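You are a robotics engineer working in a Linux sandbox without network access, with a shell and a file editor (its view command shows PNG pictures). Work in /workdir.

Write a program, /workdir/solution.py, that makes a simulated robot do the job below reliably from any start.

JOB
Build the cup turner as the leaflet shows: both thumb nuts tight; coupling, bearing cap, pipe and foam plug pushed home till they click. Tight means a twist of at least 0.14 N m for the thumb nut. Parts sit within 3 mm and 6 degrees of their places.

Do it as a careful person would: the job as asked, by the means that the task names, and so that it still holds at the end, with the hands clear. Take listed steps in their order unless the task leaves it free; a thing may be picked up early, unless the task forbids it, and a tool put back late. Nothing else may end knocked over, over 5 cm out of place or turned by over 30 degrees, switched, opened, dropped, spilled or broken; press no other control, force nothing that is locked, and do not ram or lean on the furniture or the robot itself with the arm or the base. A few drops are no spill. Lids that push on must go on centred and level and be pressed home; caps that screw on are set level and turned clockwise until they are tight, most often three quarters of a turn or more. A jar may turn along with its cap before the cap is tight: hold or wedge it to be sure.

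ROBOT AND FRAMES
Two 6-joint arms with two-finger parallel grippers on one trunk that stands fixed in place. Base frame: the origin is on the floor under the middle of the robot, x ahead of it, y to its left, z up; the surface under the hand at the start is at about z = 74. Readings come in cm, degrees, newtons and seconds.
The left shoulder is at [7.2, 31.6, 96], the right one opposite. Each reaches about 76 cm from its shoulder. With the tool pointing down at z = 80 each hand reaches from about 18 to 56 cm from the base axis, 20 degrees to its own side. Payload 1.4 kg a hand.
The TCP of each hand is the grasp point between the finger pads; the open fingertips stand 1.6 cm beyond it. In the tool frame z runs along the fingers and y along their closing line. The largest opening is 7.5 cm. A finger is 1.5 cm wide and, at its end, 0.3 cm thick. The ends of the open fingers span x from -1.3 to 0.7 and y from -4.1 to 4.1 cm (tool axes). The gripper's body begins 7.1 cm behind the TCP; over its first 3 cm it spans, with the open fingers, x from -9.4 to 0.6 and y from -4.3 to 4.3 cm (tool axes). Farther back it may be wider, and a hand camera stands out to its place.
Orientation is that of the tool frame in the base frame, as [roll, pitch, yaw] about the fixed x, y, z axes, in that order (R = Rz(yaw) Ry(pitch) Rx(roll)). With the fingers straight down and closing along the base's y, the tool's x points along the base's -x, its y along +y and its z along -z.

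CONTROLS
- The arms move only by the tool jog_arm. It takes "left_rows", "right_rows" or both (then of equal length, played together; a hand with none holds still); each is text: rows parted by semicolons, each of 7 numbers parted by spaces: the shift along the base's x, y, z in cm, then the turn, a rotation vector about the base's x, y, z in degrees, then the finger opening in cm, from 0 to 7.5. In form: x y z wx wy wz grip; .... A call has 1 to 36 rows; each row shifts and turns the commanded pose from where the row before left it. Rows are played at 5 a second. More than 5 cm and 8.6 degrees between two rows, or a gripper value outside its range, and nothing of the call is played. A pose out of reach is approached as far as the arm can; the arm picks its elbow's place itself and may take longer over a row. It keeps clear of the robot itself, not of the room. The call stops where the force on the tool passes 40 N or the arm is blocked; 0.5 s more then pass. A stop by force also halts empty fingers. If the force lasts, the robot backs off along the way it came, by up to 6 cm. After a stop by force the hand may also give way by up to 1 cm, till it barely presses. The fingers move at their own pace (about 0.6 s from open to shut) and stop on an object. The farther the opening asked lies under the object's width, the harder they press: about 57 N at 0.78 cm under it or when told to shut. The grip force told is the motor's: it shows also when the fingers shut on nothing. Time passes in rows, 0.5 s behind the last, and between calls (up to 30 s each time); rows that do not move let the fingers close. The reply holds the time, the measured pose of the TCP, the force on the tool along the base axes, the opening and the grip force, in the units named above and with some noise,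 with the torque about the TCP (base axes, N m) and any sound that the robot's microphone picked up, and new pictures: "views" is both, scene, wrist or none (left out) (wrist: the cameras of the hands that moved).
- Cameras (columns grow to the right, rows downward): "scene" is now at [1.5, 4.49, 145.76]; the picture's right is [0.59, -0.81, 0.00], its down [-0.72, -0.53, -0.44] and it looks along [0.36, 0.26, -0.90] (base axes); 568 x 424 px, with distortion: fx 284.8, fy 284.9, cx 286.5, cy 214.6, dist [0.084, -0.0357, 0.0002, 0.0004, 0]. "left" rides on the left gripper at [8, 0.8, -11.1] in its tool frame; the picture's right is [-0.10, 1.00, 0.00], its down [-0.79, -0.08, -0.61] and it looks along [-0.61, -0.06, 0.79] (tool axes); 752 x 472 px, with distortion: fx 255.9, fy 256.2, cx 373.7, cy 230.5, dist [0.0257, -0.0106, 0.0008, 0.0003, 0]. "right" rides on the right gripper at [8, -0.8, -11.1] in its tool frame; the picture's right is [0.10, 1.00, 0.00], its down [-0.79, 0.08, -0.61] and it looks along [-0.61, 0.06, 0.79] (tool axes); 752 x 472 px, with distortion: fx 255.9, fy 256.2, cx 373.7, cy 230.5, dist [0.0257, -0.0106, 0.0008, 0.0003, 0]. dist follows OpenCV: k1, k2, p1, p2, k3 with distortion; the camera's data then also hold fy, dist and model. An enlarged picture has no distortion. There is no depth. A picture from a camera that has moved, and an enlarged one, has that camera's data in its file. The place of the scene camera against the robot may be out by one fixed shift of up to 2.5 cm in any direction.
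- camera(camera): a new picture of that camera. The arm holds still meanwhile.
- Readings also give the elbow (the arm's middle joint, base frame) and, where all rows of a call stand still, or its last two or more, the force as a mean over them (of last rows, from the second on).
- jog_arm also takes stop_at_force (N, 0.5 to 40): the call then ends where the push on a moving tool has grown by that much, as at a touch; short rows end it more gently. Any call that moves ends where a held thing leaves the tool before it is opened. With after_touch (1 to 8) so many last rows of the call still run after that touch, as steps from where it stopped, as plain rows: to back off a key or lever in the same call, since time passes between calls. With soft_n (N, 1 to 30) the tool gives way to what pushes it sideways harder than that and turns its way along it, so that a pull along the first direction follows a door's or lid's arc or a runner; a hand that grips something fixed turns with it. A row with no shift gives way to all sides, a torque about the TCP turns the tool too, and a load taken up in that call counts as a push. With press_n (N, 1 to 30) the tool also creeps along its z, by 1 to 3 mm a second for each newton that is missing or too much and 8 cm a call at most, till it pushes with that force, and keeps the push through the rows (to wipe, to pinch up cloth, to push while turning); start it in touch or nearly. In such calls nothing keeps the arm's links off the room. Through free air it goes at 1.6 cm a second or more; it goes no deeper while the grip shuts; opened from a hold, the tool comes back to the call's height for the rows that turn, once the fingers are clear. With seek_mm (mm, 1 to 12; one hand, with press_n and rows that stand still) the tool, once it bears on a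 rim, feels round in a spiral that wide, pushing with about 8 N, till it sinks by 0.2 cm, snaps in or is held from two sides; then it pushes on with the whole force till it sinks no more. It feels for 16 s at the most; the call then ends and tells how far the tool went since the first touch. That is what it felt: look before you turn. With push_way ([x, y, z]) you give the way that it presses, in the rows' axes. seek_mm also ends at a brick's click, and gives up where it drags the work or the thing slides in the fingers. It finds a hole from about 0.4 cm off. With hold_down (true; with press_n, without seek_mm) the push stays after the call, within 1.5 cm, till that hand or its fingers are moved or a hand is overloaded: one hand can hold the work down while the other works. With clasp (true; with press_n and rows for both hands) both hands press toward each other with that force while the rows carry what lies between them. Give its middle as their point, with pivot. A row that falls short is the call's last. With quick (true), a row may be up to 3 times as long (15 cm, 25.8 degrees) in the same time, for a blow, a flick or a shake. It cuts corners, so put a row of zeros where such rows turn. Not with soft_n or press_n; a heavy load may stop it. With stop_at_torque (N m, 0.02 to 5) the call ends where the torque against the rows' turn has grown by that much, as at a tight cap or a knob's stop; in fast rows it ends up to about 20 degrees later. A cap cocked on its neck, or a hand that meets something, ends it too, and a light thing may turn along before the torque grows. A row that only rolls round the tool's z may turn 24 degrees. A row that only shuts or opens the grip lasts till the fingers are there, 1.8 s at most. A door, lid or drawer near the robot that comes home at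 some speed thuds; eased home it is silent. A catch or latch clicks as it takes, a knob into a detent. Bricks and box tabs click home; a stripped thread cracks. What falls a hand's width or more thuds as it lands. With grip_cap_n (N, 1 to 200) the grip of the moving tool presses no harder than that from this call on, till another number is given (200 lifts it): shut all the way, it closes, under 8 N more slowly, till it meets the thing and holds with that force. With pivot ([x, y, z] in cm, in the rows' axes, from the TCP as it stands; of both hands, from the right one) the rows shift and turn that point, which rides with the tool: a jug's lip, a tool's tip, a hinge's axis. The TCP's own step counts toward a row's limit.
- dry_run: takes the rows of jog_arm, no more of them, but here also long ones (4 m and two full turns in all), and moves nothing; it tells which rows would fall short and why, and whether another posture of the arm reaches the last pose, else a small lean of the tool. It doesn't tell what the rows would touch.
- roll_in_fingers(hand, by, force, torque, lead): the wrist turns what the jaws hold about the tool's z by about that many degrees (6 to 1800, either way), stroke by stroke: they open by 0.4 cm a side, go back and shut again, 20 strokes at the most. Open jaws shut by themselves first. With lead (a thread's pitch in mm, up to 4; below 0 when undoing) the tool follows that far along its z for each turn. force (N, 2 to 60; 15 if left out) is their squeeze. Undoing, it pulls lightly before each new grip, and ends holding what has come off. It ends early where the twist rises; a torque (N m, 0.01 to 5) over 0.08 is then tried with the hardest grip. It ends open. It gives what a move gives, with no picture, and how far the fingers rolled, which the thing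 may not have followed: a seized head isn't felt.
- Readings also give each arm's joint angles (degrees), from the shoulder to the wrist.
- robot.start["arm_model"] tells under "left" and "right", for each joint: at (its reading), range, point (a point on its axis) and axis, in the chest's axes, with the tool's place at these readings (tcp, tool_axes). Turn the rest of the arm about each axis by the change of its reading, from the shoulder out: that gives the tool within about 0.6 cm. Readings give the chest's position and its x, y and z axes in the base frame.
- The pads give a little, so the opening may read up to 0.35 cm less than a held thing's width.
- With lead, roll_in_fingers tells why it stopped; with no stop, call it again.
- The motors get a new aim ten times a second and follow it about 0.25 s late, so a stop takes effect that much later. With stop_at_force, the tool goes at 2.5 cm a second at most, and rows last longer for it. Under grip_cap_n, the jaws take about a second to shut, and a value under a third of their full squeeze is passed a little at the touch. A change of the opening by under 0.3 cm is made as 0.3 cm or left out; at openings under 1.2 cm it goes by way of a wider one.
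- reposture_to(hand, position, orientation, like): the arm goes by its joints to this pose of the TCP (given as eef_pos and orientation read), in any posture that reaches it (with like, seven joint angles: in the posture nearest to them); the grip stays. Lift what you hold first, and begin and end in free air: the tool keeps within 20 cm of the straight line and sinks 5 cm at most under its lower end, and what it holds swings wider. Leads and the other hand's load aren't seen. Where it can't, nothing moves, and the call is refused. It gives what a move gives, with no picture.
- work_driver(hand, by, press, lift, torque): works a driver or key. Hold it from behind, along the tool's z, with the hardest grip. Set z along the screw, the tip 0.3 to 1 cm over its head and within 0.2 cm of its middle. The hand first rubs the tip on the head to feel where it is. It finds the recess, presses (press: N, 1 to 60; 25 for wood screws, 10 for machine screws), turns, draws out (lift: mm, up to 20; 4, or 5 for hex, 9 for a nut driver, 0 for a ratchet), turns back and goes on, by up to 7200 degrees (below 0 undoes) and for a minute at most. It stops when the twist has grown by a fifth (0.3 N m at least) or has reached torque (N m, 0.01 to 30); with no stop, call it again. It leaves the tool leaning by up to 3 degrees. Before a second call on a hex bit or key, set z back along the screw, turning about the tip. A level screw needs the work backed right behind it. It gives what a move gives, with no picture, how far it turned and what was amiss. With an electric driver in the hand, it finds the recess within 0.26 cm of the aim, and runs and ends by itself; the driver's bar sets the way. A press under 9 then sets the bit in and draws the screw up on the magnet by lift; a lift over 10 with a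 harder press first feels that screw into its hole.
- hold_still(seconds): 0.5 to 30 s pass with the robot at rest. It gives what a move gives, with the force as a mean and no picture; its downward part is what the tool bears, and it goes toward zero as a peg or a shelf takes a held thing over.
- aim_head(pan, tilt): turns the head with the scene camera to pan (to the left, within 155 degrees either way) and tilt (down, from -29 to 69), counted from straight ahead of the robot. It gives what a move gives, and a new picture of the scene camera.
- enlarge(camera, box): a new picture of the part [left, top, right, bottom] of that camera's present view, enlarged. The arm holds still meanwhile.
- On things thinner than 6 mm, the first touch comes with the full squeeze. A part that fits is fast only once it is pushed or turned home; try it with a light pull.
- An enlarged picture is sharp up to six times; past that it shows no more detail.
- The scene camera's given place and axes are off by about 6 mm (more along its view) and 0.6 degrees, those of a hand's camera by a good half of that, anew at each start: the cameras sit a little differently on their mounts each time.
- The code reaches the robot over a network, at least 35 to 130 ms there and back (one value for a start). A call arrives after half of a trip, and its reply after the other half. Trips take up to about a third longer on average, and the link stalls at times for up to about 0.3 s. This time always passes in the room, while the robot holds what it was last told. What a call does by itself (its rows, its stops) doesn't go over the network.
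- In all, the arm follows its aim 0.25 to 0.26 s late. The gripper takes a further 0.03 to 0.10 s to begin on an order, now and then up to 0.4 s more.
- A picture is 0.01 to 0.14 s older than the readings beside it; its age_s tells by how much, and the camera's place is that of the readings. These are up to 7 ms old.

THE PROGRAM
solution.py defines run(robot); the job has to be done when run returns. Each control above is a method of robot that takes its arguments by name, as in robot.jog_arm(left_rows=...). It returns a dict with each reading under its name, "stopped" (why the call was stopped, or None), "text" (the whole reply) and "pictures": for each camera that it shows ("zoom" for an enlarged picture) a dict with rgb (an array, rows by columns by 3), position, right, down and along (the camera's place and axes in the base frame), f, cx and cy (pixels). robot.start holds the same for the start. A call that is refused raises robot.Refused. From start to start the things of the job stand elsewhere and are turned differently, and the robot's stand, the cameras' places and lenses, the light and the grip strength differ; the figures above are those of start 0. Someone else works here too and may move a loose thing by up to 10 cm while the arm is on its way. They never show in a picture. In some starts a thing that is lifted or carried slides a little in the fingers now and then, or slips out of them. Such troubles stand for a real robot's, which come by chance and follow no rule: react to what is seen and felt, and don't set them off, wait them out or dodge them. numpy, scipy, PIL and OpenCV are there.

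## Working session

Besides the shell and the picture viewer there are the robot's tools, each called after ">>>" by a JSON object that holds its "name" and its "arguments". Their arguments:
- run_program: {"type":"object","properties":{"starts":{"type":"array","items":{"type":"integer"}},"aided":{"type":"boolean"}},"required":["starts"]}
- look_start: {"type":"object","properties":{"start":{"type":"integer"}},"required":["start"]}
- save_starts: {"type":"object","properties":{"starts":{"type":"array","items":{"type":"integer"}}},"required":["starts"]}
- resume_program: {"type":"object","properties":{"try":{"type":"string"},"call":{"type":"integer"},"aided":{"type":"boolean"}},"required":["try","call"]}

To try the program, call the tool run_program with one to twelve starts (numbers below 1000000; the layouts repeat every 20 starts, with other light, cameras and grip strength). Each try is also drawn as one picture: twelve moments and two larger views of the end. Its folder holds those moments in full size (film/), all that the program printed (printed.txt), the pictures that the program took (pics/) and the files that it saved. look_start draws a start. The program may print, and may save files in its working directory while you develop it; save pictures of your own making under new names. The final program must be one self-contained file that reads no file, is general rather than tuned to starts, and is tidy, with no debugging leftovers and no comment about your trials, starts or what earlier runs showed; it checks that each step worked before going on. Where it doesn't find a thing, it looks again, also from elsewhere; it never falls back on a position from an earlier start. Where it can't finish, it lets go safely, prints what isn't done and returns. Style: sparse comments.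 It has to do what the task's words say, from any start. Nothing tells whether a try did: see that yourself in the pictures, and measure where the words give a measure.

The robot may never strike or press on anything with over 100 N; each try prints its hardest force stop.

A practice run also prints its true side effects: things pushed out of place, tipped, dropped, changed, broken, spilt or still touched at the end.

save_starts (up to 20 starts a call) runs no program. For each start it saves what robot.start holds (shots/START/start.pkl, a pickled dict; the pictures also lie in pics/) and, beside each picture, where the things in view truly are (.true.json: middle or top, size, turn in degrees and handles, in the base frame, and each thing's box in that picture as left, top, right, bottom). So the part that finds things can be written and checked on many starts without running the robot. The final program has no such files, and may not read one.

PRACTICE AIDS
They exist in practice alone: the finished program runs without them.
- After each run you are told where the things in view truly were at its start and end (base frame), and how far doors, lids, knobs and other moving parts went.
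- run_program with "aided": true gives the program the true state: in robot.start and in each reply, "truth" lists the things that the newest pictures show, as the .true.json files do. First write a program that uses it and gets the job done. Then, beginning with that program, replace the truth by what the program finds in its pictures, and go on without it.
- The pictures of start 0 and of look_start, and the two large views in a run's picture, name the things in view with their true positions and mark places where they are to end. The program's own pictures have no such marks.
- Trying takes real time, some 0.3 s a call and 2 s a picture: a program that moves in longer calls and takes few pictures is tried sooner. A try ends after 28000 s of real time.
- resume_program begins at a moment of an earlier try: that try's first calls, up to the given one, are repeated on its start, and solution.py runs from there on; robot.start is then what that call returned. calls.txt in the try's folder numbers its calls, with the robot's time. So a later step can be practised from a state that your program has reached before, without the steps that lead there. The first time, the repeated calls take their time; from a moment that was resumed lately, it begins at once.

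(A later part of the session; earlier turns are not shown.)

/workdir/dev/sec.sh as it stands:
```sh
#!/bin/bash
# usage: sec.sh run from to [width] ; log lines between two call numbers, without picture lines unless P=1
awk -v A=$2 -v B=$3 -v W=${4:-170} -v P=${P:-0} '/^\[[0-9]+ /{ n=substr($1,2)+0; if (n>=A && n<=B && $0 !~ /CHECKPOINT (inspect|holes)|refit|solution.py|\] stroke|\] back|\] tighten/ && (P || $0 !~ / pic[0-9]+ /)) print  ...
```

```bash
cd /workdir && dev/sec.sh 070_start130 226 300 220 | grep -v route; cat src/k_nut.py
```

```text
[226 485s] clamp bar sits [-0.04 0.03 -0. 0. 0.67 0.18]
[226 485s] CHECKPOINT first nut
[229 491s] inspect first nut [ 0.34 0.59 -0.73] ((72.66 1.22 table 0 0) (26.04 0.91 table 88 1) (10.06 0.79 table 178 1) (6.42 0.79 table 89 0))
[229 491s] ways first nut target (8 0) ((5.32 left False))
[236 506s] gripped first nut 2.20 2.03 [ 0.02 0.12 -0.01 0.18 0.03 -0. ]
[237 508s] lifted [ 0.2 -0.6 -0.7] [-0.35 -0.09 1. -0.41 0.58 0.1 ]
[238 509s] ways first nut target (1 0) ((1.66 left False))
[240 515s] hold [-0.02 -0.01 -0.01 -0.03 1. 0.03] 0.00
[246 528s] try 0 [0. 0. 0.] 1.28
[247 531s] fed 0.75 [-0.5 -0.4 4.5] [0.14 0.25 0.75]
[249 535s] try 1 [-0.04 0.04 -0. ] 1.27
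[250 538s] fed 0.75 [ 0.4 -0.4 4.5] [0.09 0.32 0.75]
[252 543s] try 2 [ 0.01 -0.08 0. ] 1.30
[253 546s] fed 0.71 [-1.3 -0.8 4.7] [0.16 0.06 0.71]
[256 550s] jog_arm heard: thud
[257 550s] first nut sits [ 0.16 -0.21 0.43 -1.41 -1.53 0.38]
[267 577s] TROUBLE the fingers missed the first nut
[279 601s] TROUBLE the fingers missed the first nut
[288 616s] TROUBLE the fingers missed the first nut
[298 634s] TROUBLE the fingers missed the first nut


# ---------------------------------------------------------------- thumb nuts

PITCH, TIGHT = 0.1, 0.26  # cm for a turn, and the twist to aim at in N m


class Screwer(Handler):
    def over_nut(self, nut, yaws):
        """Tool poses that hold a nut from above."""
        host = self.things['motor upright'].T
        centre = host @ pose((*SEATS[nut.name].at[:2], nut.local[2, 3] + 1.38))
        return centre @ about(2, np.asarray(yaws) - heading(host[:3, 0])) @ turn(180 * Y)

    def swing(self, arm, nut):
        """The first and last yaw of the longest free stroke."""
        yaws, room, hand = np.arange(270, -271, -5), self.room(arm, (nut, self.other(arm))), arm.hand_balls(4.2)
        poses = self.over_nut(nut, yaws)
        free = [e > 7 and self.clearance(arm, room, q, hand[hand[:, 2] < -2]) > 0.5
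                for e, q in zip(arm.ease(poses), arm.readings_for(poses))]
        runs = [[yaw for _, yaw in run] for good, run in itertools.groupby(zip(free, yaws), lambda p: p[0]) if good]
        run = max(runs, key=len, default=[0])
        return run[0], run[-1]

    def regrip(self, nut):
        """Sets the open hand that can turn it the farthest round a nut on its stud."""
        arm = max(self.arms, key=lambda a: -np.diff(self.swing(a, nut)))
        first, last = self.swing(arm, nut)
        if first - last < 55:
            raise Trouble(f'there is no room to turn the {nut.name}')
        self.park(self.other(arm))
        self.travel(arm, self.over_nut(nut, first) @ BACK_OFF, 4.2)
        self.expect(nut, self.picture(arm.side))
        arm.exit = 4.5 * Z
        self.slide(arm, self.over_nut(nut, first) @ pose((0, 0, -1.2)))
        self.close_look(arm.side, nut.T[:3, 3], 3)
        self.settle(arm, self.over_nut(nut, first), 0.1)
        return arm

    def start_nut(self, arm, nut, opening):
        """Leaves a held nut on its stud; tells the arm if its hand can go on to turn it from where it is."""
        host, seat = self.things['motor upright'], SEATS[nut.name]
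        askew = angle(arm.T[:3, 2], -Z) > 8 or norm(nut.local[:2, 3]) > 0.3
        if askew:
            self.release(arm, nut, opening, seat.proud)
        arm.held, arm.exit, nut.fitted = None, None if askew else 4.5 * Z, True
        self.put(nut, host, host.T @ pose(seat.at + seat.proud * Z), (0.03, 0.03, 0.08, 0.5, 0.5, 0))
        if not askew and -np.diff(self.swing(arm, nut)) > 120:
            return arm
        self.fingers(arm, opening)
        self.leave(arm)

    def screw(self, arm, nut):
        """Runs a nut that stands on its stud down, and tightens it."""
        arm, seat = arm or self.regrip(nut), SEATS[nut.name]
        first, last = self.swing(arm, nut)

        def yaw():
            return (first + last) / 2 + wrap(heading(-arm.T[:3, 0]) - (first + last) / 2)

        def arc(to, step, press=0.0):
            poses = self.over_nut(nut, np.linspace(yaw(), to, int(abs(to - yaw()) / step) + 2)[1:])
            poses[:-1, 2, 3] += 0.3 * (not press)
            path = arm.readings_for(poses)
            return path + arm.give(path, nut.T[:3, 3], -press * Z)

        def tighten():
            self.fingers(arm, 0, grip_cap_n=200)
            aim, twists = yaw(), [0]
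            while aim > last and (len(twists) < 12 or twists[-1] > 0.13):
                aim -= 5
                self.jog({arm: arm.aims(arc(aim, 20, 1.5))})
                twists.append(arm.moment[2])
                say('tighten', aim, yaw(), arm.moment)
                if np.mean(twists[-2:]) > TIGHT:
                    return True
            return False

        seated = False
        for stroke in range(32):
            self.fingers(arm, 0, grip_cap_n=18)
            if not 1.6 < arm.opening < 2.5:
                raise Trouble(f'the fingers missed the {nut.name}')
            if not seated:
                before = yaw()
                seated = self.jog({arm: arm.aims(arc(last, 15, 2.5))}, quick=True, stop_at_torque=0.11)
                seated = seated or arm.moment[2] > 0.13
                nut.local[2, 3] = max(nut.local[2, 3] - PITCH * (before - yaw()) / 360, seat.at[2])
                say('stroke', stroke, seated, gap(self.over_nut(nut, yaw()), arm.T), arm.moment, arm.opening, nut.local[2, 3])
            if seated and yaw() > last + 45:
                if tighten():
                    break
                seated = False
            self.fingers(arm, 4.2)
            self.shake(arm, arc(first, 21), 4, quick=True)
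            say('back', gap(self.over_nut(nut, yaw()), arm.T))
            if stroke % 5 == 2:
                self.belief.loosen(nut, 0.1 * np.eye(6)[2])
                self.close_look(arm.side, nut.T[:3, 3], 3)
        else:
            raise Trouble(f'the {nut.name} does not get tight')
        self.fingers(arm, 4.2, grip_cap_n=200)
        self.leave(arm)
        self.belief.loosen(nut, 0.1 * np.eye(6)[2])
        self.close_look(arm.side, nut.T[:3, 3], 3)
        say(nut.name, 'sits', gap(pose(seat.at), nut.local))
```

```bash
cd /workdir && cat src/j_hand.py
```

```text
# ---------------------------------------------------------------- taking and placing

# gates: how far short of its seat a part's tip meets something. proud: how far short it stays under a light push.
# within, astray: how near to that it has to come, along and across its way. force: the most that a push fit is given.
# spare: room for shut fingers.
Seat = namedtuple('Seat', 'host at way gates tip scatter proud within astray force spare',
                  defaults=[0, 0.2, 1.0, 0, 0.05])
SEATS = {
    'motor upright': Seat('base', (-11.5, 0, 2.1), -Z, [1.5], (0, 0, -1.5), (0.1, 0.1, 0)),
    'pipe upright': Seat('base', (-0.5, 0, 2.1), -Z, [1.5], (0, 0, -1.5), (0.1, 0.1, 0)),
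    'drip tray': Seat('base', (8.49, 0, 2.6), -Z, [0.4], (0, 0, -0.9), (0.12, 0.12, 0), 0, 0.13),
    'motor': Seat('motor upright', (0.02, 0, 7.5), -Z, [3.4], (0, 0, 0), (0.12, 0.05, 0)),
    'clamp bar': Seat('motor upright', (0, 0, 10.5), -Z, [2.15], (0, 0, -0.6), (0.1, 0.1, 0)),
    'first nut': Seat('motor upright', (0, 3.7, 11.75), -Z, [0.96], (0, 0, -0.65), (0.1, 0.1, 0), 0.62, 0.11, 0.2),
    'second nut': Seat('motor upright', (0, -3.7, 11.75), -Z, [0.96], (0, 0, -0.65), (0.1, 0.1, 0), 0.62, 0.11, 0.2),
    'coupling': Seat('motor', (3.35, 0, 0), -X, [1.25], (-1.8, 0, 0), (0, 0.15, 0.15), 0.93, 0.2, 0.8, 10),
    'bush': Seat('pipe upright', (0, 0, 7.5), -Z, [2.35], (0, 0, 0), (0.1, 0.02, 0)),
    'bearing cap': Seat('pipe upright', (0, 0, 9.7), -Z, [1.0], (0, 0, 0), (0.1, 0.12, 0), 0.13, 0.3, 1.1, 23, 0.3),
    'pipe': Seat('coupling', (10, 0, 0), -X, [8.55, 1.8], (-10, 0, 0), (0, 0.2, 0.2), 0.9, 0.45, 0.8, 20),
    'foam plug': Seat('pipe', (8.8, 0, 0), -X, [3.4], (-2.2, 0, 0), (0, 0.2, 0.2), 0.5, 1.0, 0.8, 16),
}
LEAN = 4.2  # degrees by which the motor upright gives way in its slot
MARGINS = 1.1, 0.5  # between an open finger and the part
Way = namedtuple('Way', 'cost arm pick meeting place opening', defaults=[None] * 5)


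class Planner(Finder):
    def __init__(self, robot):
        super().__init__(robot)
        self.whim = 0
        for shape in {thing.shape for thing in self.things.values()}:
            own, kept = Solids(shape.blocks), []
            for grip in shape.grips:
                hand = self.left.hand_balls(grip.width + 0.8)
                hand[hand[:, 2] < -3, 3] += 0.1
                if own.clearance(moved(grip.T, hand)) > 0.15:
                    kept.append(grip)
            shape.grips = kept

    def seat(self, thing):
        """The pose that a part is to have, and the direction in which it goes there."""
        seat = SEATS[thing.name]
        host = self.things[seat.host].T
        if thing.name == 'pipe':
            host = pose(host[:3, 3], between(host[:3, 0], self.things['bush'].T[:3, 3] - host[:3, 3]) @ host[:3, :3])
        return host @ pose(seat.at), host[:3, :3] @ seat.way

    def way_out(self, thing):
        """The shift that frees a part from where it is."""
        return -self.seat(thing)[1] * (SEATS[thing.name].gates[0] + 2) if thing.fitted else 4 * Z

    def picks(self, arm, thing, shift=(0, 0, 0)):
        """The grips with which an arm holds a part, or can pick it up where it is or that far off."""
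        if isinstance(thing.parent, Arm):
            return [Grip(inv(thing.local), arm.width)] * (thing is arm.held)
        twins, room = thing.twins, self.room(arm, (thing, self.other(arm)))
        station = Station(arm, thing.shape.grips, shifted(thing.T, shift) @ twins, self.way_out(thing), room, MARGINS,
                          spare=SEATS[thing.name].spare if thing.fitted else 0.05)
        return [grip._replace(T=twins[t] @ grip.T, cost=grip.cost + self.whim * self.belief.random.random())
                for t, grip in station.offers()]

    @contextlib.contextmanager
    def foreseen(self, thing):
        """Pictures the parts that come before this one as fitted."""
        parts = [self.things[name] for name in itertools.takewhile(thing.name.__ne__, SEATS)]
        saved = [(part.parent, part.local, part.known) for part in parts]
        for part in parts:
            part.parent, part.local, part.known = self.things[SEATS[part.name].host], pose(SEATS[part.name].at), True
        try:
            yield
        finally:
            for part, state in zip(parts, saved):
                part.parent, part.local, part.known = state

    def handy(self, thing, shift=(0, 0, 0)):
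        """Whether a part, where it is or that far off, can be picked up when its turn comes."""
        with self.foreseen(thing):
            return any(len(self.picks(arm, thing, shift)) > 1 for arm in self.arms)

    def target(self, arm, thing, grips):
        (T, way), seat, room = self.seat(thing), SEATS[thing.name], self.room(arm, (thing, self.other(arm)))
        push = 16 * way if seat.force else None
        return Station(arm, grips, T @ thing.twins, -way * (seat.gates[0] + 2), room, (0.45,), push, seat.spare)

    def free_spots(self, thing):
        """Points on the table or a board with room for the thing."""
        size, found = thing.shape.mesh.radius + 1.5, []
        places = [b for board in self.boards() if board.kit for name, at in board.kit[0].items()
                  for b in carried(self.things[name].shape.blocks, board.T @ board.kit[1] @ pose(at))]
        for support in [self.table] + self.boards():
            spots = np.insert(PLAN[::8, ::8].reshape(-1, 2), 2, self.top_of(support) + 0.5, 1)
            free = Solids(self.clutter((thing, support)) + places).distances(spots).min(0) > size + 1
            if support is self.table:
                free &= spots[:, 0] > self.front() + size + 2
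            else:
                free &= (np.abs(apply(inv(support.T), spots)) < support.shape.mesh.corners.max(0) - size)[:, :2].all(1)
            found += list(spots[free & (spots[:, 0] > 24)] - 0.5 * Z)
        return found

    def shelf(self, thing, fitters, anyhow=False):
        """An outlet of places where a part may be put down, each with the cost of going on from there."""
        def remoteness(arms, spot):
            stretch = sum(max(norm((spot - a.shoulder)[:2]) - 44, 0) for a in arms)
            return stretch + abs(spot[0] - 36) / 4 + 8 * self.whim * self.belief.random.random()

        def outlet(arm, _, grips):
            station = Station(arm, grips, (places[:, None] @ thing.twins).reshape(-1, 4, 4), 4 * Z, rooms[arm], (0.45,))
            station.rough += np.repeat(onward, len(thing.twins))
            return station

        shape, free, spots = thing.shape, self.free_spots(thing), []
        for arms, count in ((self.arms, 6), ([self.left], 8), ([self.right], 10)):
            for spot in sorted(free, key=functools.partial(remoteness, arms)):
                if len(spots) < count and all(norm(spot - other) > 5 for other in spots):
                    spots.append(spot)
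        yaws = about(2, np.arange(0, 180 if len(thing.twins) <= 4 else 1, 30))
        lies = [shifted(T, height * Z) for T in shape.stands for height in (0.4, 1.1)] if anyhow else shape.stands[:1]
        places = np.reshape([shifted(yaw @ T, spot) for T in lies for spot in spots for yaw in yaws], (-1, 4, 4))
        rooms = {arm: self.room(arm, (thing, self.other(arm))) for arm in self.arms}
        onward = np.full(len(places), 25.0)
        with self.foreseen(thing):
            for arm in fitters:
                target = self.target(arm, thing, shape.grips)
                wanted = [grip for _, grip in target.offers()]
                stations = [Station(arm, wanted, T @ thing.twins, 4 * Z, target.room, MARGINS) for T in places]
                onward = np.minimum(onward, [station.cheapest()[2].cost for station in stations])
        return outlet

    def way(self, thing, picks, outlet, arms):
        """The cheapest way to bring a part to an outlet with one of the arms, straight or from hand to hand."""
        ways = []
        for arm in arms:
            station = outlet(arm, thing, picks[arm])
            g, t, grip = station.cheapest()
            if g is not None:
                ways.append(Way(grip.cost, arm, picks[arm][g], None, station.places[t], grip.opening))
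        if all(way.cost > 18 for way in ways):
            rooms = {arm: self.room(arm, (thing, self.other(arm))) for arm in self.arms}
            for taker, giver in zip(arms, map(self.other, arms)):
                takes = [grip for _, grip in outlet(taker, thing, thing.shape.grips).offers()] if picks[giver] else []
                spare = 0.15 + 0.15 * (self.whim % 3)
                found = meeting(thing.twins, giver, picks[giver], taker, takes, rooms, self.table.T[2, 3], spare)
                if found.T is not None:
                    ways.append(Way(found.cost + 3, giver, found.given, found))
        say('ways', thing.name, outlet.__name__, [len(p) for p in picks.values()], [(w.cost, w.arm.side, bool(w.meeting)) for w in ways])
        return min(ways, key=lambda way: way.cost, default=None)

    def sweep(self, thing, way, length):
        """The arm, its first pose and its opening for pushing a part that far along the table, if there is room."""
        own, floor = Solids(carried(thing.shape.blocks, thing.T)), self.top_of(thing.parent) + 0.35
        fork = min(0.5 * np.ptp(thing.corners() @ np.cross(Z, way)), 4)
        rooms = {arm: self.room(arm, (thing, self.other(arm))) for arm in self.arms}
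        shifts = np.array([k * (length + 0.7) * way + h * Z for k in np.linspace(0, 1, 5) for h in (0, 4)])
        slants = [(side, lean) for side in (0, -12, 12, -28, 28, -45, 45) for lean in (0, -15, 15, -30, 30, -45, 45)]
        for opening, (side, lean), flip, arm in itertools.product((fork, 0), slants, HALF_TURN, self.arms):
            R = rot(heading(way) * Z) @ rot(side * X) @ rot((180 + lean) * Y)
            hand, T = arm.hand_balls(opening), pose(thing.middle(), R) @ flip @ pose(-TIP * Z)
            T[2, 3] += floor - moved(T, hand[hand[:, 2] > 0])[:, 2].min()
            while own.clearance(moved(T, hand)) < 0.6:
                T = shifted(T, -0.2 * way)
            poses = shifted(np.tile(T, (len(shifts), 1, 1)), shifts)
            if arm.ease(poses).min() > 4 and all(self.clearance(arm, rooms[arm], q, hand) > 0.25 - 0.05 * self.whim
                                                 for q in arm.readings_for(poses)):
                return arm, T, opening

    def sweeps(self, thing):
        """Pushes that keep a part on what it lies on; first those that are sure to bring it within grip."""
        support, axis = thing.parent, thing.T[:3, 2]
        clutter, body = Solids(self.clutter((thing, support))), moved(thing.T, thing.shape.balls)
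        ways = about(2, heading(support.T[:3, 0]) + 15 * self.belief.random.permutation(24))[:, :3, 0]
        least, rolls = min(clutter.clearance(body) - 0.15, 0.3), 'nut' in thing.name and abs(axis[2]) < 0.3
        for (sure, length), way in itertools.product(((1, 4), (1, 7), (1, 10), (0, 3)), ways):
            goal = thing.middle() + length * way
            if (self.under(thing, goal, 1.5 * (support is not self.table)) == [support]
                    and goal[0] > min(self.front() + 2, thing.middle()[0]) and (not rolls or abs(way @ axis) > 0.8)
                    and all(clutter.clearance(moved(pose(k * way), body)) > least for k in range(1, length + 1))
                    and (not sure or self.handy(thing, length * way))):
                found = self.sweep(thing, way, length)
                if found:
                    yield *found, length * way


class Handler(Planner):
    def leave(self, arm):
        """Backs out of a tight place."""
        shift, arm.exit = arm.exit, None
        if shift is not None:
            self.slide(arm, shifted(arm.T, shift), 0.8)

    def take(self, arm, thing, grip):
        """Closes the fingers on a thing."""
        self.travel(arm, thing.T @ grip.T @ BACK_OFF, grip.opening)
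        least = 0.3 - 0.06 * self.whim  # a part may hardly show in the hand's shadow
        self.expect(thing, self.picture(arm.side), least=least)
        arm.exit = -4.5 * arm.T[:3, 2]
        other = self.other(arm)
        stood = other.forward(other.q)
        for back in (3.2, 1.5) if thing is other.held else (1.5,):
            self.slide(arm, thing.T @ grip.T @ pose(-back * Z))
            point = (thing.T @ grip.T)[:3, 3]
            self.expect(thing, self.picture(arm.side, np.clip(thing.corners(), point - 6, point + 6), 2.0), 0.1, least)
            if back > 2:
                self.settle(arm, thing.T @ grip.T @ pose(-back * Z), 0.15)
        self.slide(arm, thing.T @ grip.T @ pose(-0.3 * Z), 0.5)
        if thing is other.held and norm(gap(stood, other.forward(other.q))[:3]) > 0.9:
            raise Trouble('the hands meet')
        if thing.name == 'base':
            self.settle(arm, thing.T @ grip.T @ pose(-0.6 * Z), 0.13)
            self.feed(arm, thing.T @ grip.T, -3 * Z)
        else:
            self.settle(arm, thing.T @ grip.T, 0.13)
        soft = thing.name == 'foam plug'
        self.fingers(arm, (grip.width - 1.2) * soft, grip_cap_n=7 if soft else 200)
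        if soft:
            self.jog({arm: [arm.aim] * 5})
        say('gripped', thing.name, grip.width, arm.opening, gap(thing.T @ grip.T, arm.T))
        if not grip.width - 0.7 - soft < arm.opening < grip.width + 0.3:
            thing.doubtful = not (thing.fitted or isinstance(thing.parent, Arm))
            raise Trouble(f'the fingers missed the {thing.name}')
        self.attach(thing, arm, (1, 0, 1, 0, 1, 0), (0.04, 0.04, 0.04, 0.7, 0.7, 0.7))
        pads = thing.local @ grip.T
        thing.local = pose(pads[:3, 3] * (1, 0, 1), between(pads[:3, 1], Y) @ pads[:3, :3]) @ inv(grip.T)
        arm.held, arm.width, arm.hold, arm.exit, thing.fitted = thing, grip.width, arm.opening, None, False
        if soft:
            squash = np.diag([1, arm.opening / grip.width, 1])
            thing.item = Item(thing.shape.mesh, thing, pose(R=grip.T[:3, :3] @ squash @ grip.T[:3, :3].T))

    def let_go(self, arm, opening):
        with contextlib.suppress(Trouble):
            self.shake(arm, arm.q[None], 3)
        self.fingers(arm, opening, grip_cap_n=200)
        thing, arm.held, arm.exit = arm.held, None, -4.5 * arm.T[:3, 2]
        thing.item = Item(thing.shape.mesh, thing)

    def weigh_hold(self, arm, own, before):
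        """Settles with a second camera whether a part whose edges fit poorly has slid, or is the other way round."""
        thing, camera = arm.held, 'scene'
        if not self.in_view(camera, thing.middle(), thing.shape.mesh.radius, 0.4):
            self.witness(arm, thing.middle())
            camera = self.other(arm).side
        pics = [own, self.picture(camera, thing.corners(), 3)] if self.in_view(camera, thing.middle(), 2) else [own]
        down, start, found = unit(-arm.T[2, :3] * (1, 0, 1)), self.belief.state(), []
        slides = np.arange(0, min(1.2 * thing.shape.mesh.radius, 3.1), 0.6)
        for local in [thing.local, *(shifted(before, slide * down) for slide in slides), *before @ thing.shape.flips]:
            self.belief.restore(start)
            thing.local = local
            self.belief.loosen(thing, thing.play())
            scores = [self.match(pic).get(thing, (0.3, 0))[0] for pic in pics]
            doubt = 0.03 * norm(gap(before, thing.local)[:3]) + 0.06 * (norm(gap(before, local)[3:]) > 90)
            found.append((np.mean(scores) - doubt, self.belief.state()))
            say('      weigh', camera, gap(before, thing.local), scores)
        self.belief.restore(max(found, key=lambda entry: entry[0])[1])

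    def check_hold(self, arm, *others):
        """Looks how the part sits in the fingers, and tells whether it has stayed as it was."""
        thing, before = arm.held, arm.held.local
        if arm.opening < arm.hold - 0.6:
            raise Trouble(f'the {thing.name} has slipped out')
        pic = self.picture(arm.side)
        if self.refit(thing, pic)[0] < 0.47 or norm(gap(before, thing.local)[:3]) > 0.5:
            self.weigh_hold(arm, pic, before)
        for other in others:
            self.expect(other, pic, 0.05)
        slip = gap(before, thing.local)
        say('hold', slip, arm.opening - arm.hold)
        return norm(slip[:3]) < 0.5 and norm(slip[3:]) < 8

    def feed(self, arm, T, force):
        """Creeps to the pose T, and pushes there with that force."""
        path = arm.line(T, max(0.2, norm(gap(arm.T, T)[:3]) / 16))
        lead = arm.give(path[-1], arm.T[:3, 3], force)
        self.shake(arm, np.concatenate([path, path[-1] + np.outer((0.35, 0.7, 1), lead)]), 4)

    def comes_along(self, arm, host):
        """Whether the part that bore the held one has been lifted with it."""
        pic, start, scores = self.picture(arm.side), self.belief.state(), []
        for rise in (0, -self.short(arm.held) * self.seat(arm.held)[1]):
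            host.local = inv(host.parent.T) @ shifted(host.T, rise)
            scores.append(self.match(pic).get(host, (0, 0))[0])
            self.belief.restore(start)
        say('comes along', scores)
        return scores[1] > scores[0] + 0.1

    def pick_up(self, arm, thing, grip):
        self.park(self.other(arm))
        shift = self.way_out(thing)
        host, lay, fitted = thing.parent, thing.T, thing.fitted
        self.take(arm, thing, grip)
        start = arm.T
        self.shake(arm, arm.line(shifted(start, 1.2 * unit(shift)), 0.6), 3)
        say('lifted', arm.force, gap(start, arm.T))
        stuck = arm.force @ unit(shift) < -5.5 and not self.whim % 2
        if stuck or fitted and shift[2] > 1 and self.comes_along(arm, host):
            self.slide(arm, start, 0.6)
            self.let_go(arm, grip.opening)
            self.deposit(thing, host, lay, spread(0.2, 2), arm)
            thing.fitted = fitted
            raise Trouble(f'the {thing.name} does not come free')
        self.slide(arm, shifted(start, shift), 0.7)

    def hand_over(self, giver, thing, found):
        taker = self.other(giver)
        self.park(taker)
        self.travel(giver, found.T @ found.given.T)
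        if self.check_hold(giver):
            self.take(taker, thing, found.taken)
            giver.held, giver.exit = None, -4.5 * giver.T[:3, 2]
            self.fingers(giver, giver.width + 0.8, grip_cap_n=200)
            self.leave(giver)
            self.park(giver)

    def put_down(self, arm, thing, T, opening):
        support = self.under(thing, T[:3, 3], 0)[0]
        local = inv(support.T) @ T

        def above(height):
            return shifted(support.T @ local, height * Z) @ inv(thing.local)

        self.travel(arm, above(4))
        self.check_hold(arm)
        arm.exit = 4 * Z
        self.slide(arm, above(0.8), 0.7)
        self.feed(arm, above(-0.25), -2 * Z)
        self.let_go(arm, opening)
        fall = apply(support.T @ local, thing.shape.mesh.corners)[:, 2].min() - self.top_of(support)
        self.deposit(thing, support, shifted(support.T @ local, -fall * Z), (0.3, 0.3, 0.04, 0.5, 0.5, 3), arm)
        thing.doubtful = fall > 0.3
        self.leave(arm)
        self.expect(thing, self.picture(arm.side))

    def nudge(self, thing, arm, T, opening, shift):
        """Pushes a part that no grip gets at to a place where one does."""
        say('nudge', thing.name, arm.side, shift, T[:3, 2], opening)
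        local = inv(thing.T) @ T
        self.park(self.other(arm))
        self.travel(arm, shifted(T, 4 * Z), opening)
        self.expect(thing, self.picture(arm.side))
        arm.exit = 4 * Z
        self.slide(arm, shifted(thing.T @ local, 0.8 * Z), 0.7)
        self.settle(arm, thing.T @ local, 0.15)
        self.slide(arm, shifted(thing.T @ local, shift + 0.7 * unit(shift)), 0.5)
        self.slide(arm, shifted(arm.T, -unit(shift)), 0.5)
        self.deposit(thing, thing.parent, shifted(thing.T, shift), (0.8, 0.8, 0.1, 1, 1, 10), arm)
        thing.doubtful = True
        self.leave(arm)

    def find_at_seat(self, thing):
        """Looks whether a part that was lost close to its seat has stayed there."""
        (T, way), seat, last = self.seat(thing), SEATS[thing.name], thing.T
        if norm((last - T)[:3, 3]) < seat.gates[0] + 4 and T[2, 3] > self.table.T[2, 3] + 5:
            camera, _ = self.look_at(thing, 24, 50, point=T[:3, 3] + 3 * Z)
            self.register(self.picture(camera))
            pic = self.picture(camera, apply(T, thing.shape.mesh.corners), 2)
            for short in (seat.proud, seat.gates[-1]):
                self.put(thing, self.things[seat.host], shifted(T, -short * way), spread(0.15, 2))
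                score, count = self.refit(thing, pic)
                if score > 0.5 and count > 40 and norm((thing.T - T)[:3, 3]) < short + 0.5:
                    thing.fitted = True
                    return
            self.put(thing, self.table, last, spread(0, 0))
            thing.known = False

    def locate(self, thing):
        if not self.confirm(thing) and thing.parent and thing.name in SEATS:
            with contextlib.suppress(Trouble):
                self.find_at_seat(thing)
        if not thing.known:
            self.search([thing], thing.middle() if thing.parent else None)
        if not thing.known:
            raise Trouble(f'the {thing.name} is not found')

    def advance(self, thing, picks, fitters, way=None):
        """Takes the next step of a way; without one, the part is laid down or pushed for a new grip."""
        way = way or any(picks.values()) and self.way(thing, picks, self.shelf(thing, fitters), self.arms)
        sweep = not (way or thing.fitted or isinstance(thing.parent, Arm)) and next(self.sweeps(thing), None)
        if any(picks.values()) and not way and not sweep:
            way = self.way(thing, picks, self.shelf(thing, [], True), self.arms)
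        if sweep:
            self.nudge(thing, *sweep)
        elif not way:
            thing.known = thing.fitted or isinstance(thing.parent, Arm)
            raise Trouble(f'no grip is found for the {thing.name}')
        elif way.arm.held is not thing:
            self.pick_up(way.arm, thing, way.pick)
        elif way.meeting:
            self.hand_over(way.arm, thing, way.meeting)
        else:
            self.put_down(way.arm, thing, way.place, way.opening)

    def make_way(self, thing):
        """Moves a loose part aside if the work would shut it in."""
        for _ in range(8):
            if not isinstance(thing.parent, Arm) and thing.known and self.handy(thing):
                return
            if thing.known and not thing.doubtful:
                self.advance(thing, {arm: self.picks(arm, thing) for arm in self.arms}, self.arms)
            self.locate(thing)

    def fetch(self, thing, fitters):
        """Brings a part to just before its seat; tells the arm that holds it, and its place and opening there."""
        for _ in range(10):
            self.locate(thing)
            picks = {arm: self.picks(arm, thing) for arm in self.arms}
            way = self.way(thing, picks, self.target, fitters)
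            if way and way.arm.held is thing and not way.meeting:
                twin = inv(self.seat(thing)[0]) @ way.place
                self.park(self.other(way.arm))
                self.travel(way.arm, self.offered(thing, twin, SEATS[thing.name].gates[0] + 2))
                if self.check_hold(way.arm, self.things['base']):
                    return way.arm, twin, way.opening
            else:
                self.advance(thing, picks, fitters, way)
        raise Trouble(f'no grip is found for the {thing.name}')

    def short(self, thing):
        """How far the part's tip is from its seat along the way in."""
        (T, way), tip = self.seat(thing), SEATS[thing.name].tip
        return (apply(T, tip) - apply(thing.T, tip)) @ way

    def lean(self, name):
        """How far the lean of its upright has taken a part toward the pipe's end."""
        seat = SEATS[name]
        return (apply(self.things[seat.host].local, seat.at) - seat.at - SEATS[seat.host].at)[0]

    def offered(self, thing, twin, short, aside=(0, 0, 0)):
        """The tool's pose with the held part that far short of its seat."""
        T, way = self.seat(thing)
        return shifted(T @ pose(aside) @ twin, -way * short) @ inv(thing.local)

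    def witness(self, arm, tip):
        """Has the other hand look at a point from across this hand's line of sight."""
        other, sight = self.other(arm), unit(tip - arm.camera.T[:3, 3])
        if other.exit is None and not (self.in_view(other.side, tip, 2) and norm(tip - other.camera.T[:3, 3]) < 36):
            ahead = self.seat(arm.held)[1] * np.clip(self.short(arm.held) + 1, 0, 11)
            later = [b for shift in (ahead / 2, ahead, -4 * Z) for b in carried(arm.blocks(), pose(shift))]
            with contextlib.suppress(Trouble):
                self.look_at(arm.held, 22, 60, np.cross(sight, Z), [sight], tip, later)
                self.register(self.picture(other.side), steady=True)

    def watch_tip(self, arm, thing, all_eyes):
        tip = apply(thing.T, SEATS[thing.name].tip)
        own = self.in_view(arm.side, tip, 1)
        pic = self.picture(arm.side, tip + (3 if own else 30) * CUBE, 0)
        self.refit(thing, pic, 0, 0.68 if all_eyes else -1)
        if all_eyes or thing.name == 'bearing cap':
            self.witness(arm, tip)
        if all_eyes or not own:
            for camera in (self.other(arm).side, 'scene'):
                if self.in_view(camera, tip, 2):
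                    self.close_look(camera, tip, 5, steady=True)

    def insert(self, arm, thing, twin):
        """Feeds the held part into its seat with a light push, trying a little to the side where it catches."""
        seat, way = SEATS[thing.name], self.seat(thing)[1]
        bite, drift = 0.6 if seat.way[2] else 1.6, np.zeros(3)

        def reaches(short, within, aside, force):
            self.feed(arm, self.offered(thing, twin, short - 0.15, aside), force * way)
            say('fed', self.short(thing), arm.force, inv(self.seat(thing)[0])[:3, :3] @ (thing.T - self.seat(thing)[0])[:3, 3])
            off = (apply(inv(self.seat(thing)[0]) @ thing.T, seat.tip) - seat.tip) * (1 - np.abs(seat.way))
            drift[:] += 0.3 * (np.clip(off - aside, -0.4, 0.4) - drift)
            return self.short(thing) < short + within and norm(off) < seat.astray + 0.02 * attempt or self.clicked()

        for gate, end in zip(seat.gates, [g + 0.6 for g in seat.gates[1:]] + [seat.proud]):
            within, force = (seat.within, 3) if gate == seat.gates[-1] else (0.9, 0.5)
            arm.exit = -way * (seat.gates[0] + 2 - gate)
            for attempt in range(18):
                a = attempt * 2.4
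                aside = np.array([np.cos(a), np.sin(a), np.cos(a)]) * seat.scatter * np.sqrt(attempt / 3)
                if attempt > 4 and attempt % 2:  # every other try allows for how the push has made the hand drift
                    aside -= drift
                if attempt % 6 == 0:
                    self.slide(arm, self.offered(thing, twin, gate + 0.5), 0.6)
                    if attempt:
                        self.check_hold(arm)
                    self.watch_tip(arm, thing, attempt > 0)
                    self.settle(arm, self.offered(thing, twin, gate + 0.3, aside), 0.08, apply(thing.T, seat.tip))
                else:
                    self.shake(arm, arm.line(self.offered(thing, twin, gate + 0.3, aside), 0.4), 5)
                    self.settle(arm, self.offered(thing, twin, gate + 0.3, aside), 0.16, apply(thing.T, seat.tip))
                say('try', attempt, aside, self.short(thing))
                give = 7.5 * LEAN * RAD + self.lean('motor') if gate == seat.gates[-1] and not seat.way[2] else 0
                if gate - end > 1.5 * bite:
                    if not reaches(gate - 0.8 * bite, 0.24, aside, 0.5):
                        continue
                    aside = 0 * aside
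                if reaches(end - give, within, aside, force):
                    break
            else:
                raise Trouble(f'the {thing.name} does not go in')
        arm.exit = -way * (seat.gates[0] + 2 - self.short(thing))

    def release(self, arm, thing, opening, short=0.0):
        """Lets go of a part that is in its seat, or that far short of it, and looks whether it stays there."""
        self.let_go(arm, opening)
        T, way = self.seat(thing)
        self.put(thing, self.things[SEATS[thing.name].host], shifted(T, -short * way), spread(0.1, 1.5))
        thing.fitted = True
        self.leave(arm)
        self.expect(thing, self.picture(arm.side))
        miss = gap(shifted(self.seat(thing)[0], -short * way), thing.T)
        say(thing.name, 'sits', miss)
        if norm(miss[:3]) > 0.35 + short / 2 or thing.shape.apart(T, thing.T) > 9:
            raise Trouble(f'the {thing.name} does not sit right')
```

```bash
cd /workdir && P=1 dev/sec.sh 070_start130 238 280 260 | grep -v route; sed -n 238,280p runs/070_start130/calls.txt | cut -c1-160
```

```text
[238 509s] ways first nut target (1 0) ((1.66 left False))
[240 515s] pic51 left x1.0 0.7s base:0.77/70(0.17) leaflet:0.87/89(0.25) B1:0.89/188(0.13) B2:0.91/132(0.24) PU:0.76/143(0.17) MU:0.46/43(0.15) motor:0.62/69(0.14) pipe:0.68/54(0.26) foam:0.72/96(0.23) tray:0.78/61(0.19) bar:0.74/103(0.14) n1:0.69/36(0.03) n
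[240 515s] pic52 left x1.0 0.5s base:0.77/70(0.01) leaflet:0.87/90(0.01) B1:0.89/187(0.01) B2:0.91/131(0.01) PU:0.76/145(0.01) MU:0.48/43(0.01) motor:0.65/69(0.01) pipe:0.68/54(0.01) foam:0.72/96(0.01) tray:0.78/62(0.01) bar:0.75/102(0.01) n1:0.71/36(0.01) n
[240 515s] hold [-0.02 -0.01 -0.01 -0.03 1. 0.03] 0.00
[242 517s] pic53 left x3.1 0.4s leaflet:0.82/106(0.09) B1:0.86/192(0.04) MU:0.50/54(0.02) bar:0.66/193(0.02) n1:0.77/117(0.04) n2:0.70/65(0.04) L:0.68/195 motor:0.76/23(0.02)
[246 528s] try 0 [0. 0. 0.] 1.28
[247 531s] fed 0.75 [-0.5 -0.4 4.5] [0.14 0.25 0.75]
[249 535s] try 1 [-0.04 0.04 -0. ] 1.27
[250 538s] fed 0.75 [ 0.4 -0.4 4.5] [0.09 0.32 0.75]
[252 543s] try 2 [ 0.01 -0.08 0. ] 1.30
[253 546s] fed 0.71 [-1.3 -0.8 4.7] [0.16 0.06 0.71]
[256 550s] jog_arm heard: thud
[257 550s] pic54 left x1.0 0.5s base:0.71/60(0.03) leaflet:0.87/100(0.07) B1:0.89/170(0.07) B2:0.88/131(0.05) PU:0.79/129(0.03) MU:0.42/18(0.04) motor:0.49/74(0.04) pipe:0.67/61(0.06) foam:0.72/98(0.04) tray:0.81/73(0.03) bar:0.79/84(0.04) n1:0.32/40(0.11) n
[257 550s] first nut sits [ 0.16 -0.21 0.43 -1.41 -1.53 0.38]
[260 557s] pic55 left x1.0 2.0s base:0.81/87(0.11) leaflet:0.93/130(0.17) B1:0.88/110(0.08) MU:0.61/47(0.09) motor:0.63/48(0.09) cap:0.64/36(0.06) bar:0.68/72(0.09) n1:0.12/46(0.09) n2:0.59/30(0.11) L:0.67/131
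[262 561s] pic56 left x3.2 4.4s base:0.83/100(0.06) B1:0.82/111(0.04) MU:0.60/173(0.05) motor:0.67/182(0.05) cap:0.67/74(0.04) bar:0.69/234(0.06) L:0.70/262 n1:0.24/145(0.05)
[267 577s] TROUBLE the fingers missed the first nut
[270 580s] pic57 scene x4.4 0.4s base:0.58/329(0.01) B1:0.80/70(0.00) B2:0.77/39(0.00) PU:0.59/147(0.01) MU:0.56/88(0.01) motor:0.51/65(0.01) tray:0.66/210(0.01) bar:0.57/90(0.01) n1:0.35/48(0.00)
[272 582s] pic58 left x1.0 0.7s base:0.79/89(0.04) leaflet:0.93/132(0.03) B1:0.90/111(0.06) PU:0.71/12(0.03) MU:0.62/48(0.04) motor:0.64/50(0.03) cap:0.61/36(0.06) bar:0.66/71(0.03) n2:0.62/30(0.02) L:0.67/130 n1:0.41/48(1.05)
[274 585s] pic59 left x3.2 2.7s base:0.81/113(0.08) B1:0.83/138(0.08) MU:0.71/124(0.08) motor:0.63/177(0.08) cap:0.48/39(0.07) bar:0.56/194(0.08) L:0.68/242 n1:0.12/169(0.07)
[279 601s] TROUBLE the fingers missed the first nut
238 509.2 s jog_arm
239 514.9 s jog_arm
240 515.0 s camera
241 517.0 s jog_arm
242 517.1 s enlarge
243 520.1 s jog_arm
244 522.7 s jog_arm
245 525.2 s jog_arm
246 527.8 s jog_arm
247 530.8 s jog_arm
248 532.7 s jog_arm
249 535.3 s jog_arm
250 538.2 s jog_arm
251 540.2 s jog_arm
252 542.7 s jog_arm
253 545.7 s jog_arm
254 547.0 s jog_arm
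255 548.0 s jog_arm
256 549.7 s jog_arm
257 549.8 s camera
258 552.7 s jog_arm
259 557.2 s jog_arm
260 557.2 s camera
261 560.9 s jog_arm
262 561.0 s enlarge
263 566.1 s jog_arm
264 568.6 s jog_arm
265 571.2 s jog_arm
266 573.7 s jog_arm
267 576.8 s jog_arm
268 578.3 s hold_still
269 580.0 s jog_arm
270 580.1 s enlarge
271 582.0 s jog_arm
272 582.1 s camera
273 585.1 s jog_arm
274 585.2 s enlarge
275 589.9 s jog_arm
276 592.5 s jog_arm
277 595.0 s jog_arm
278 597.5 s jog_arm
279 600.6 s jog_arm
280 602.1 s hold_still
```

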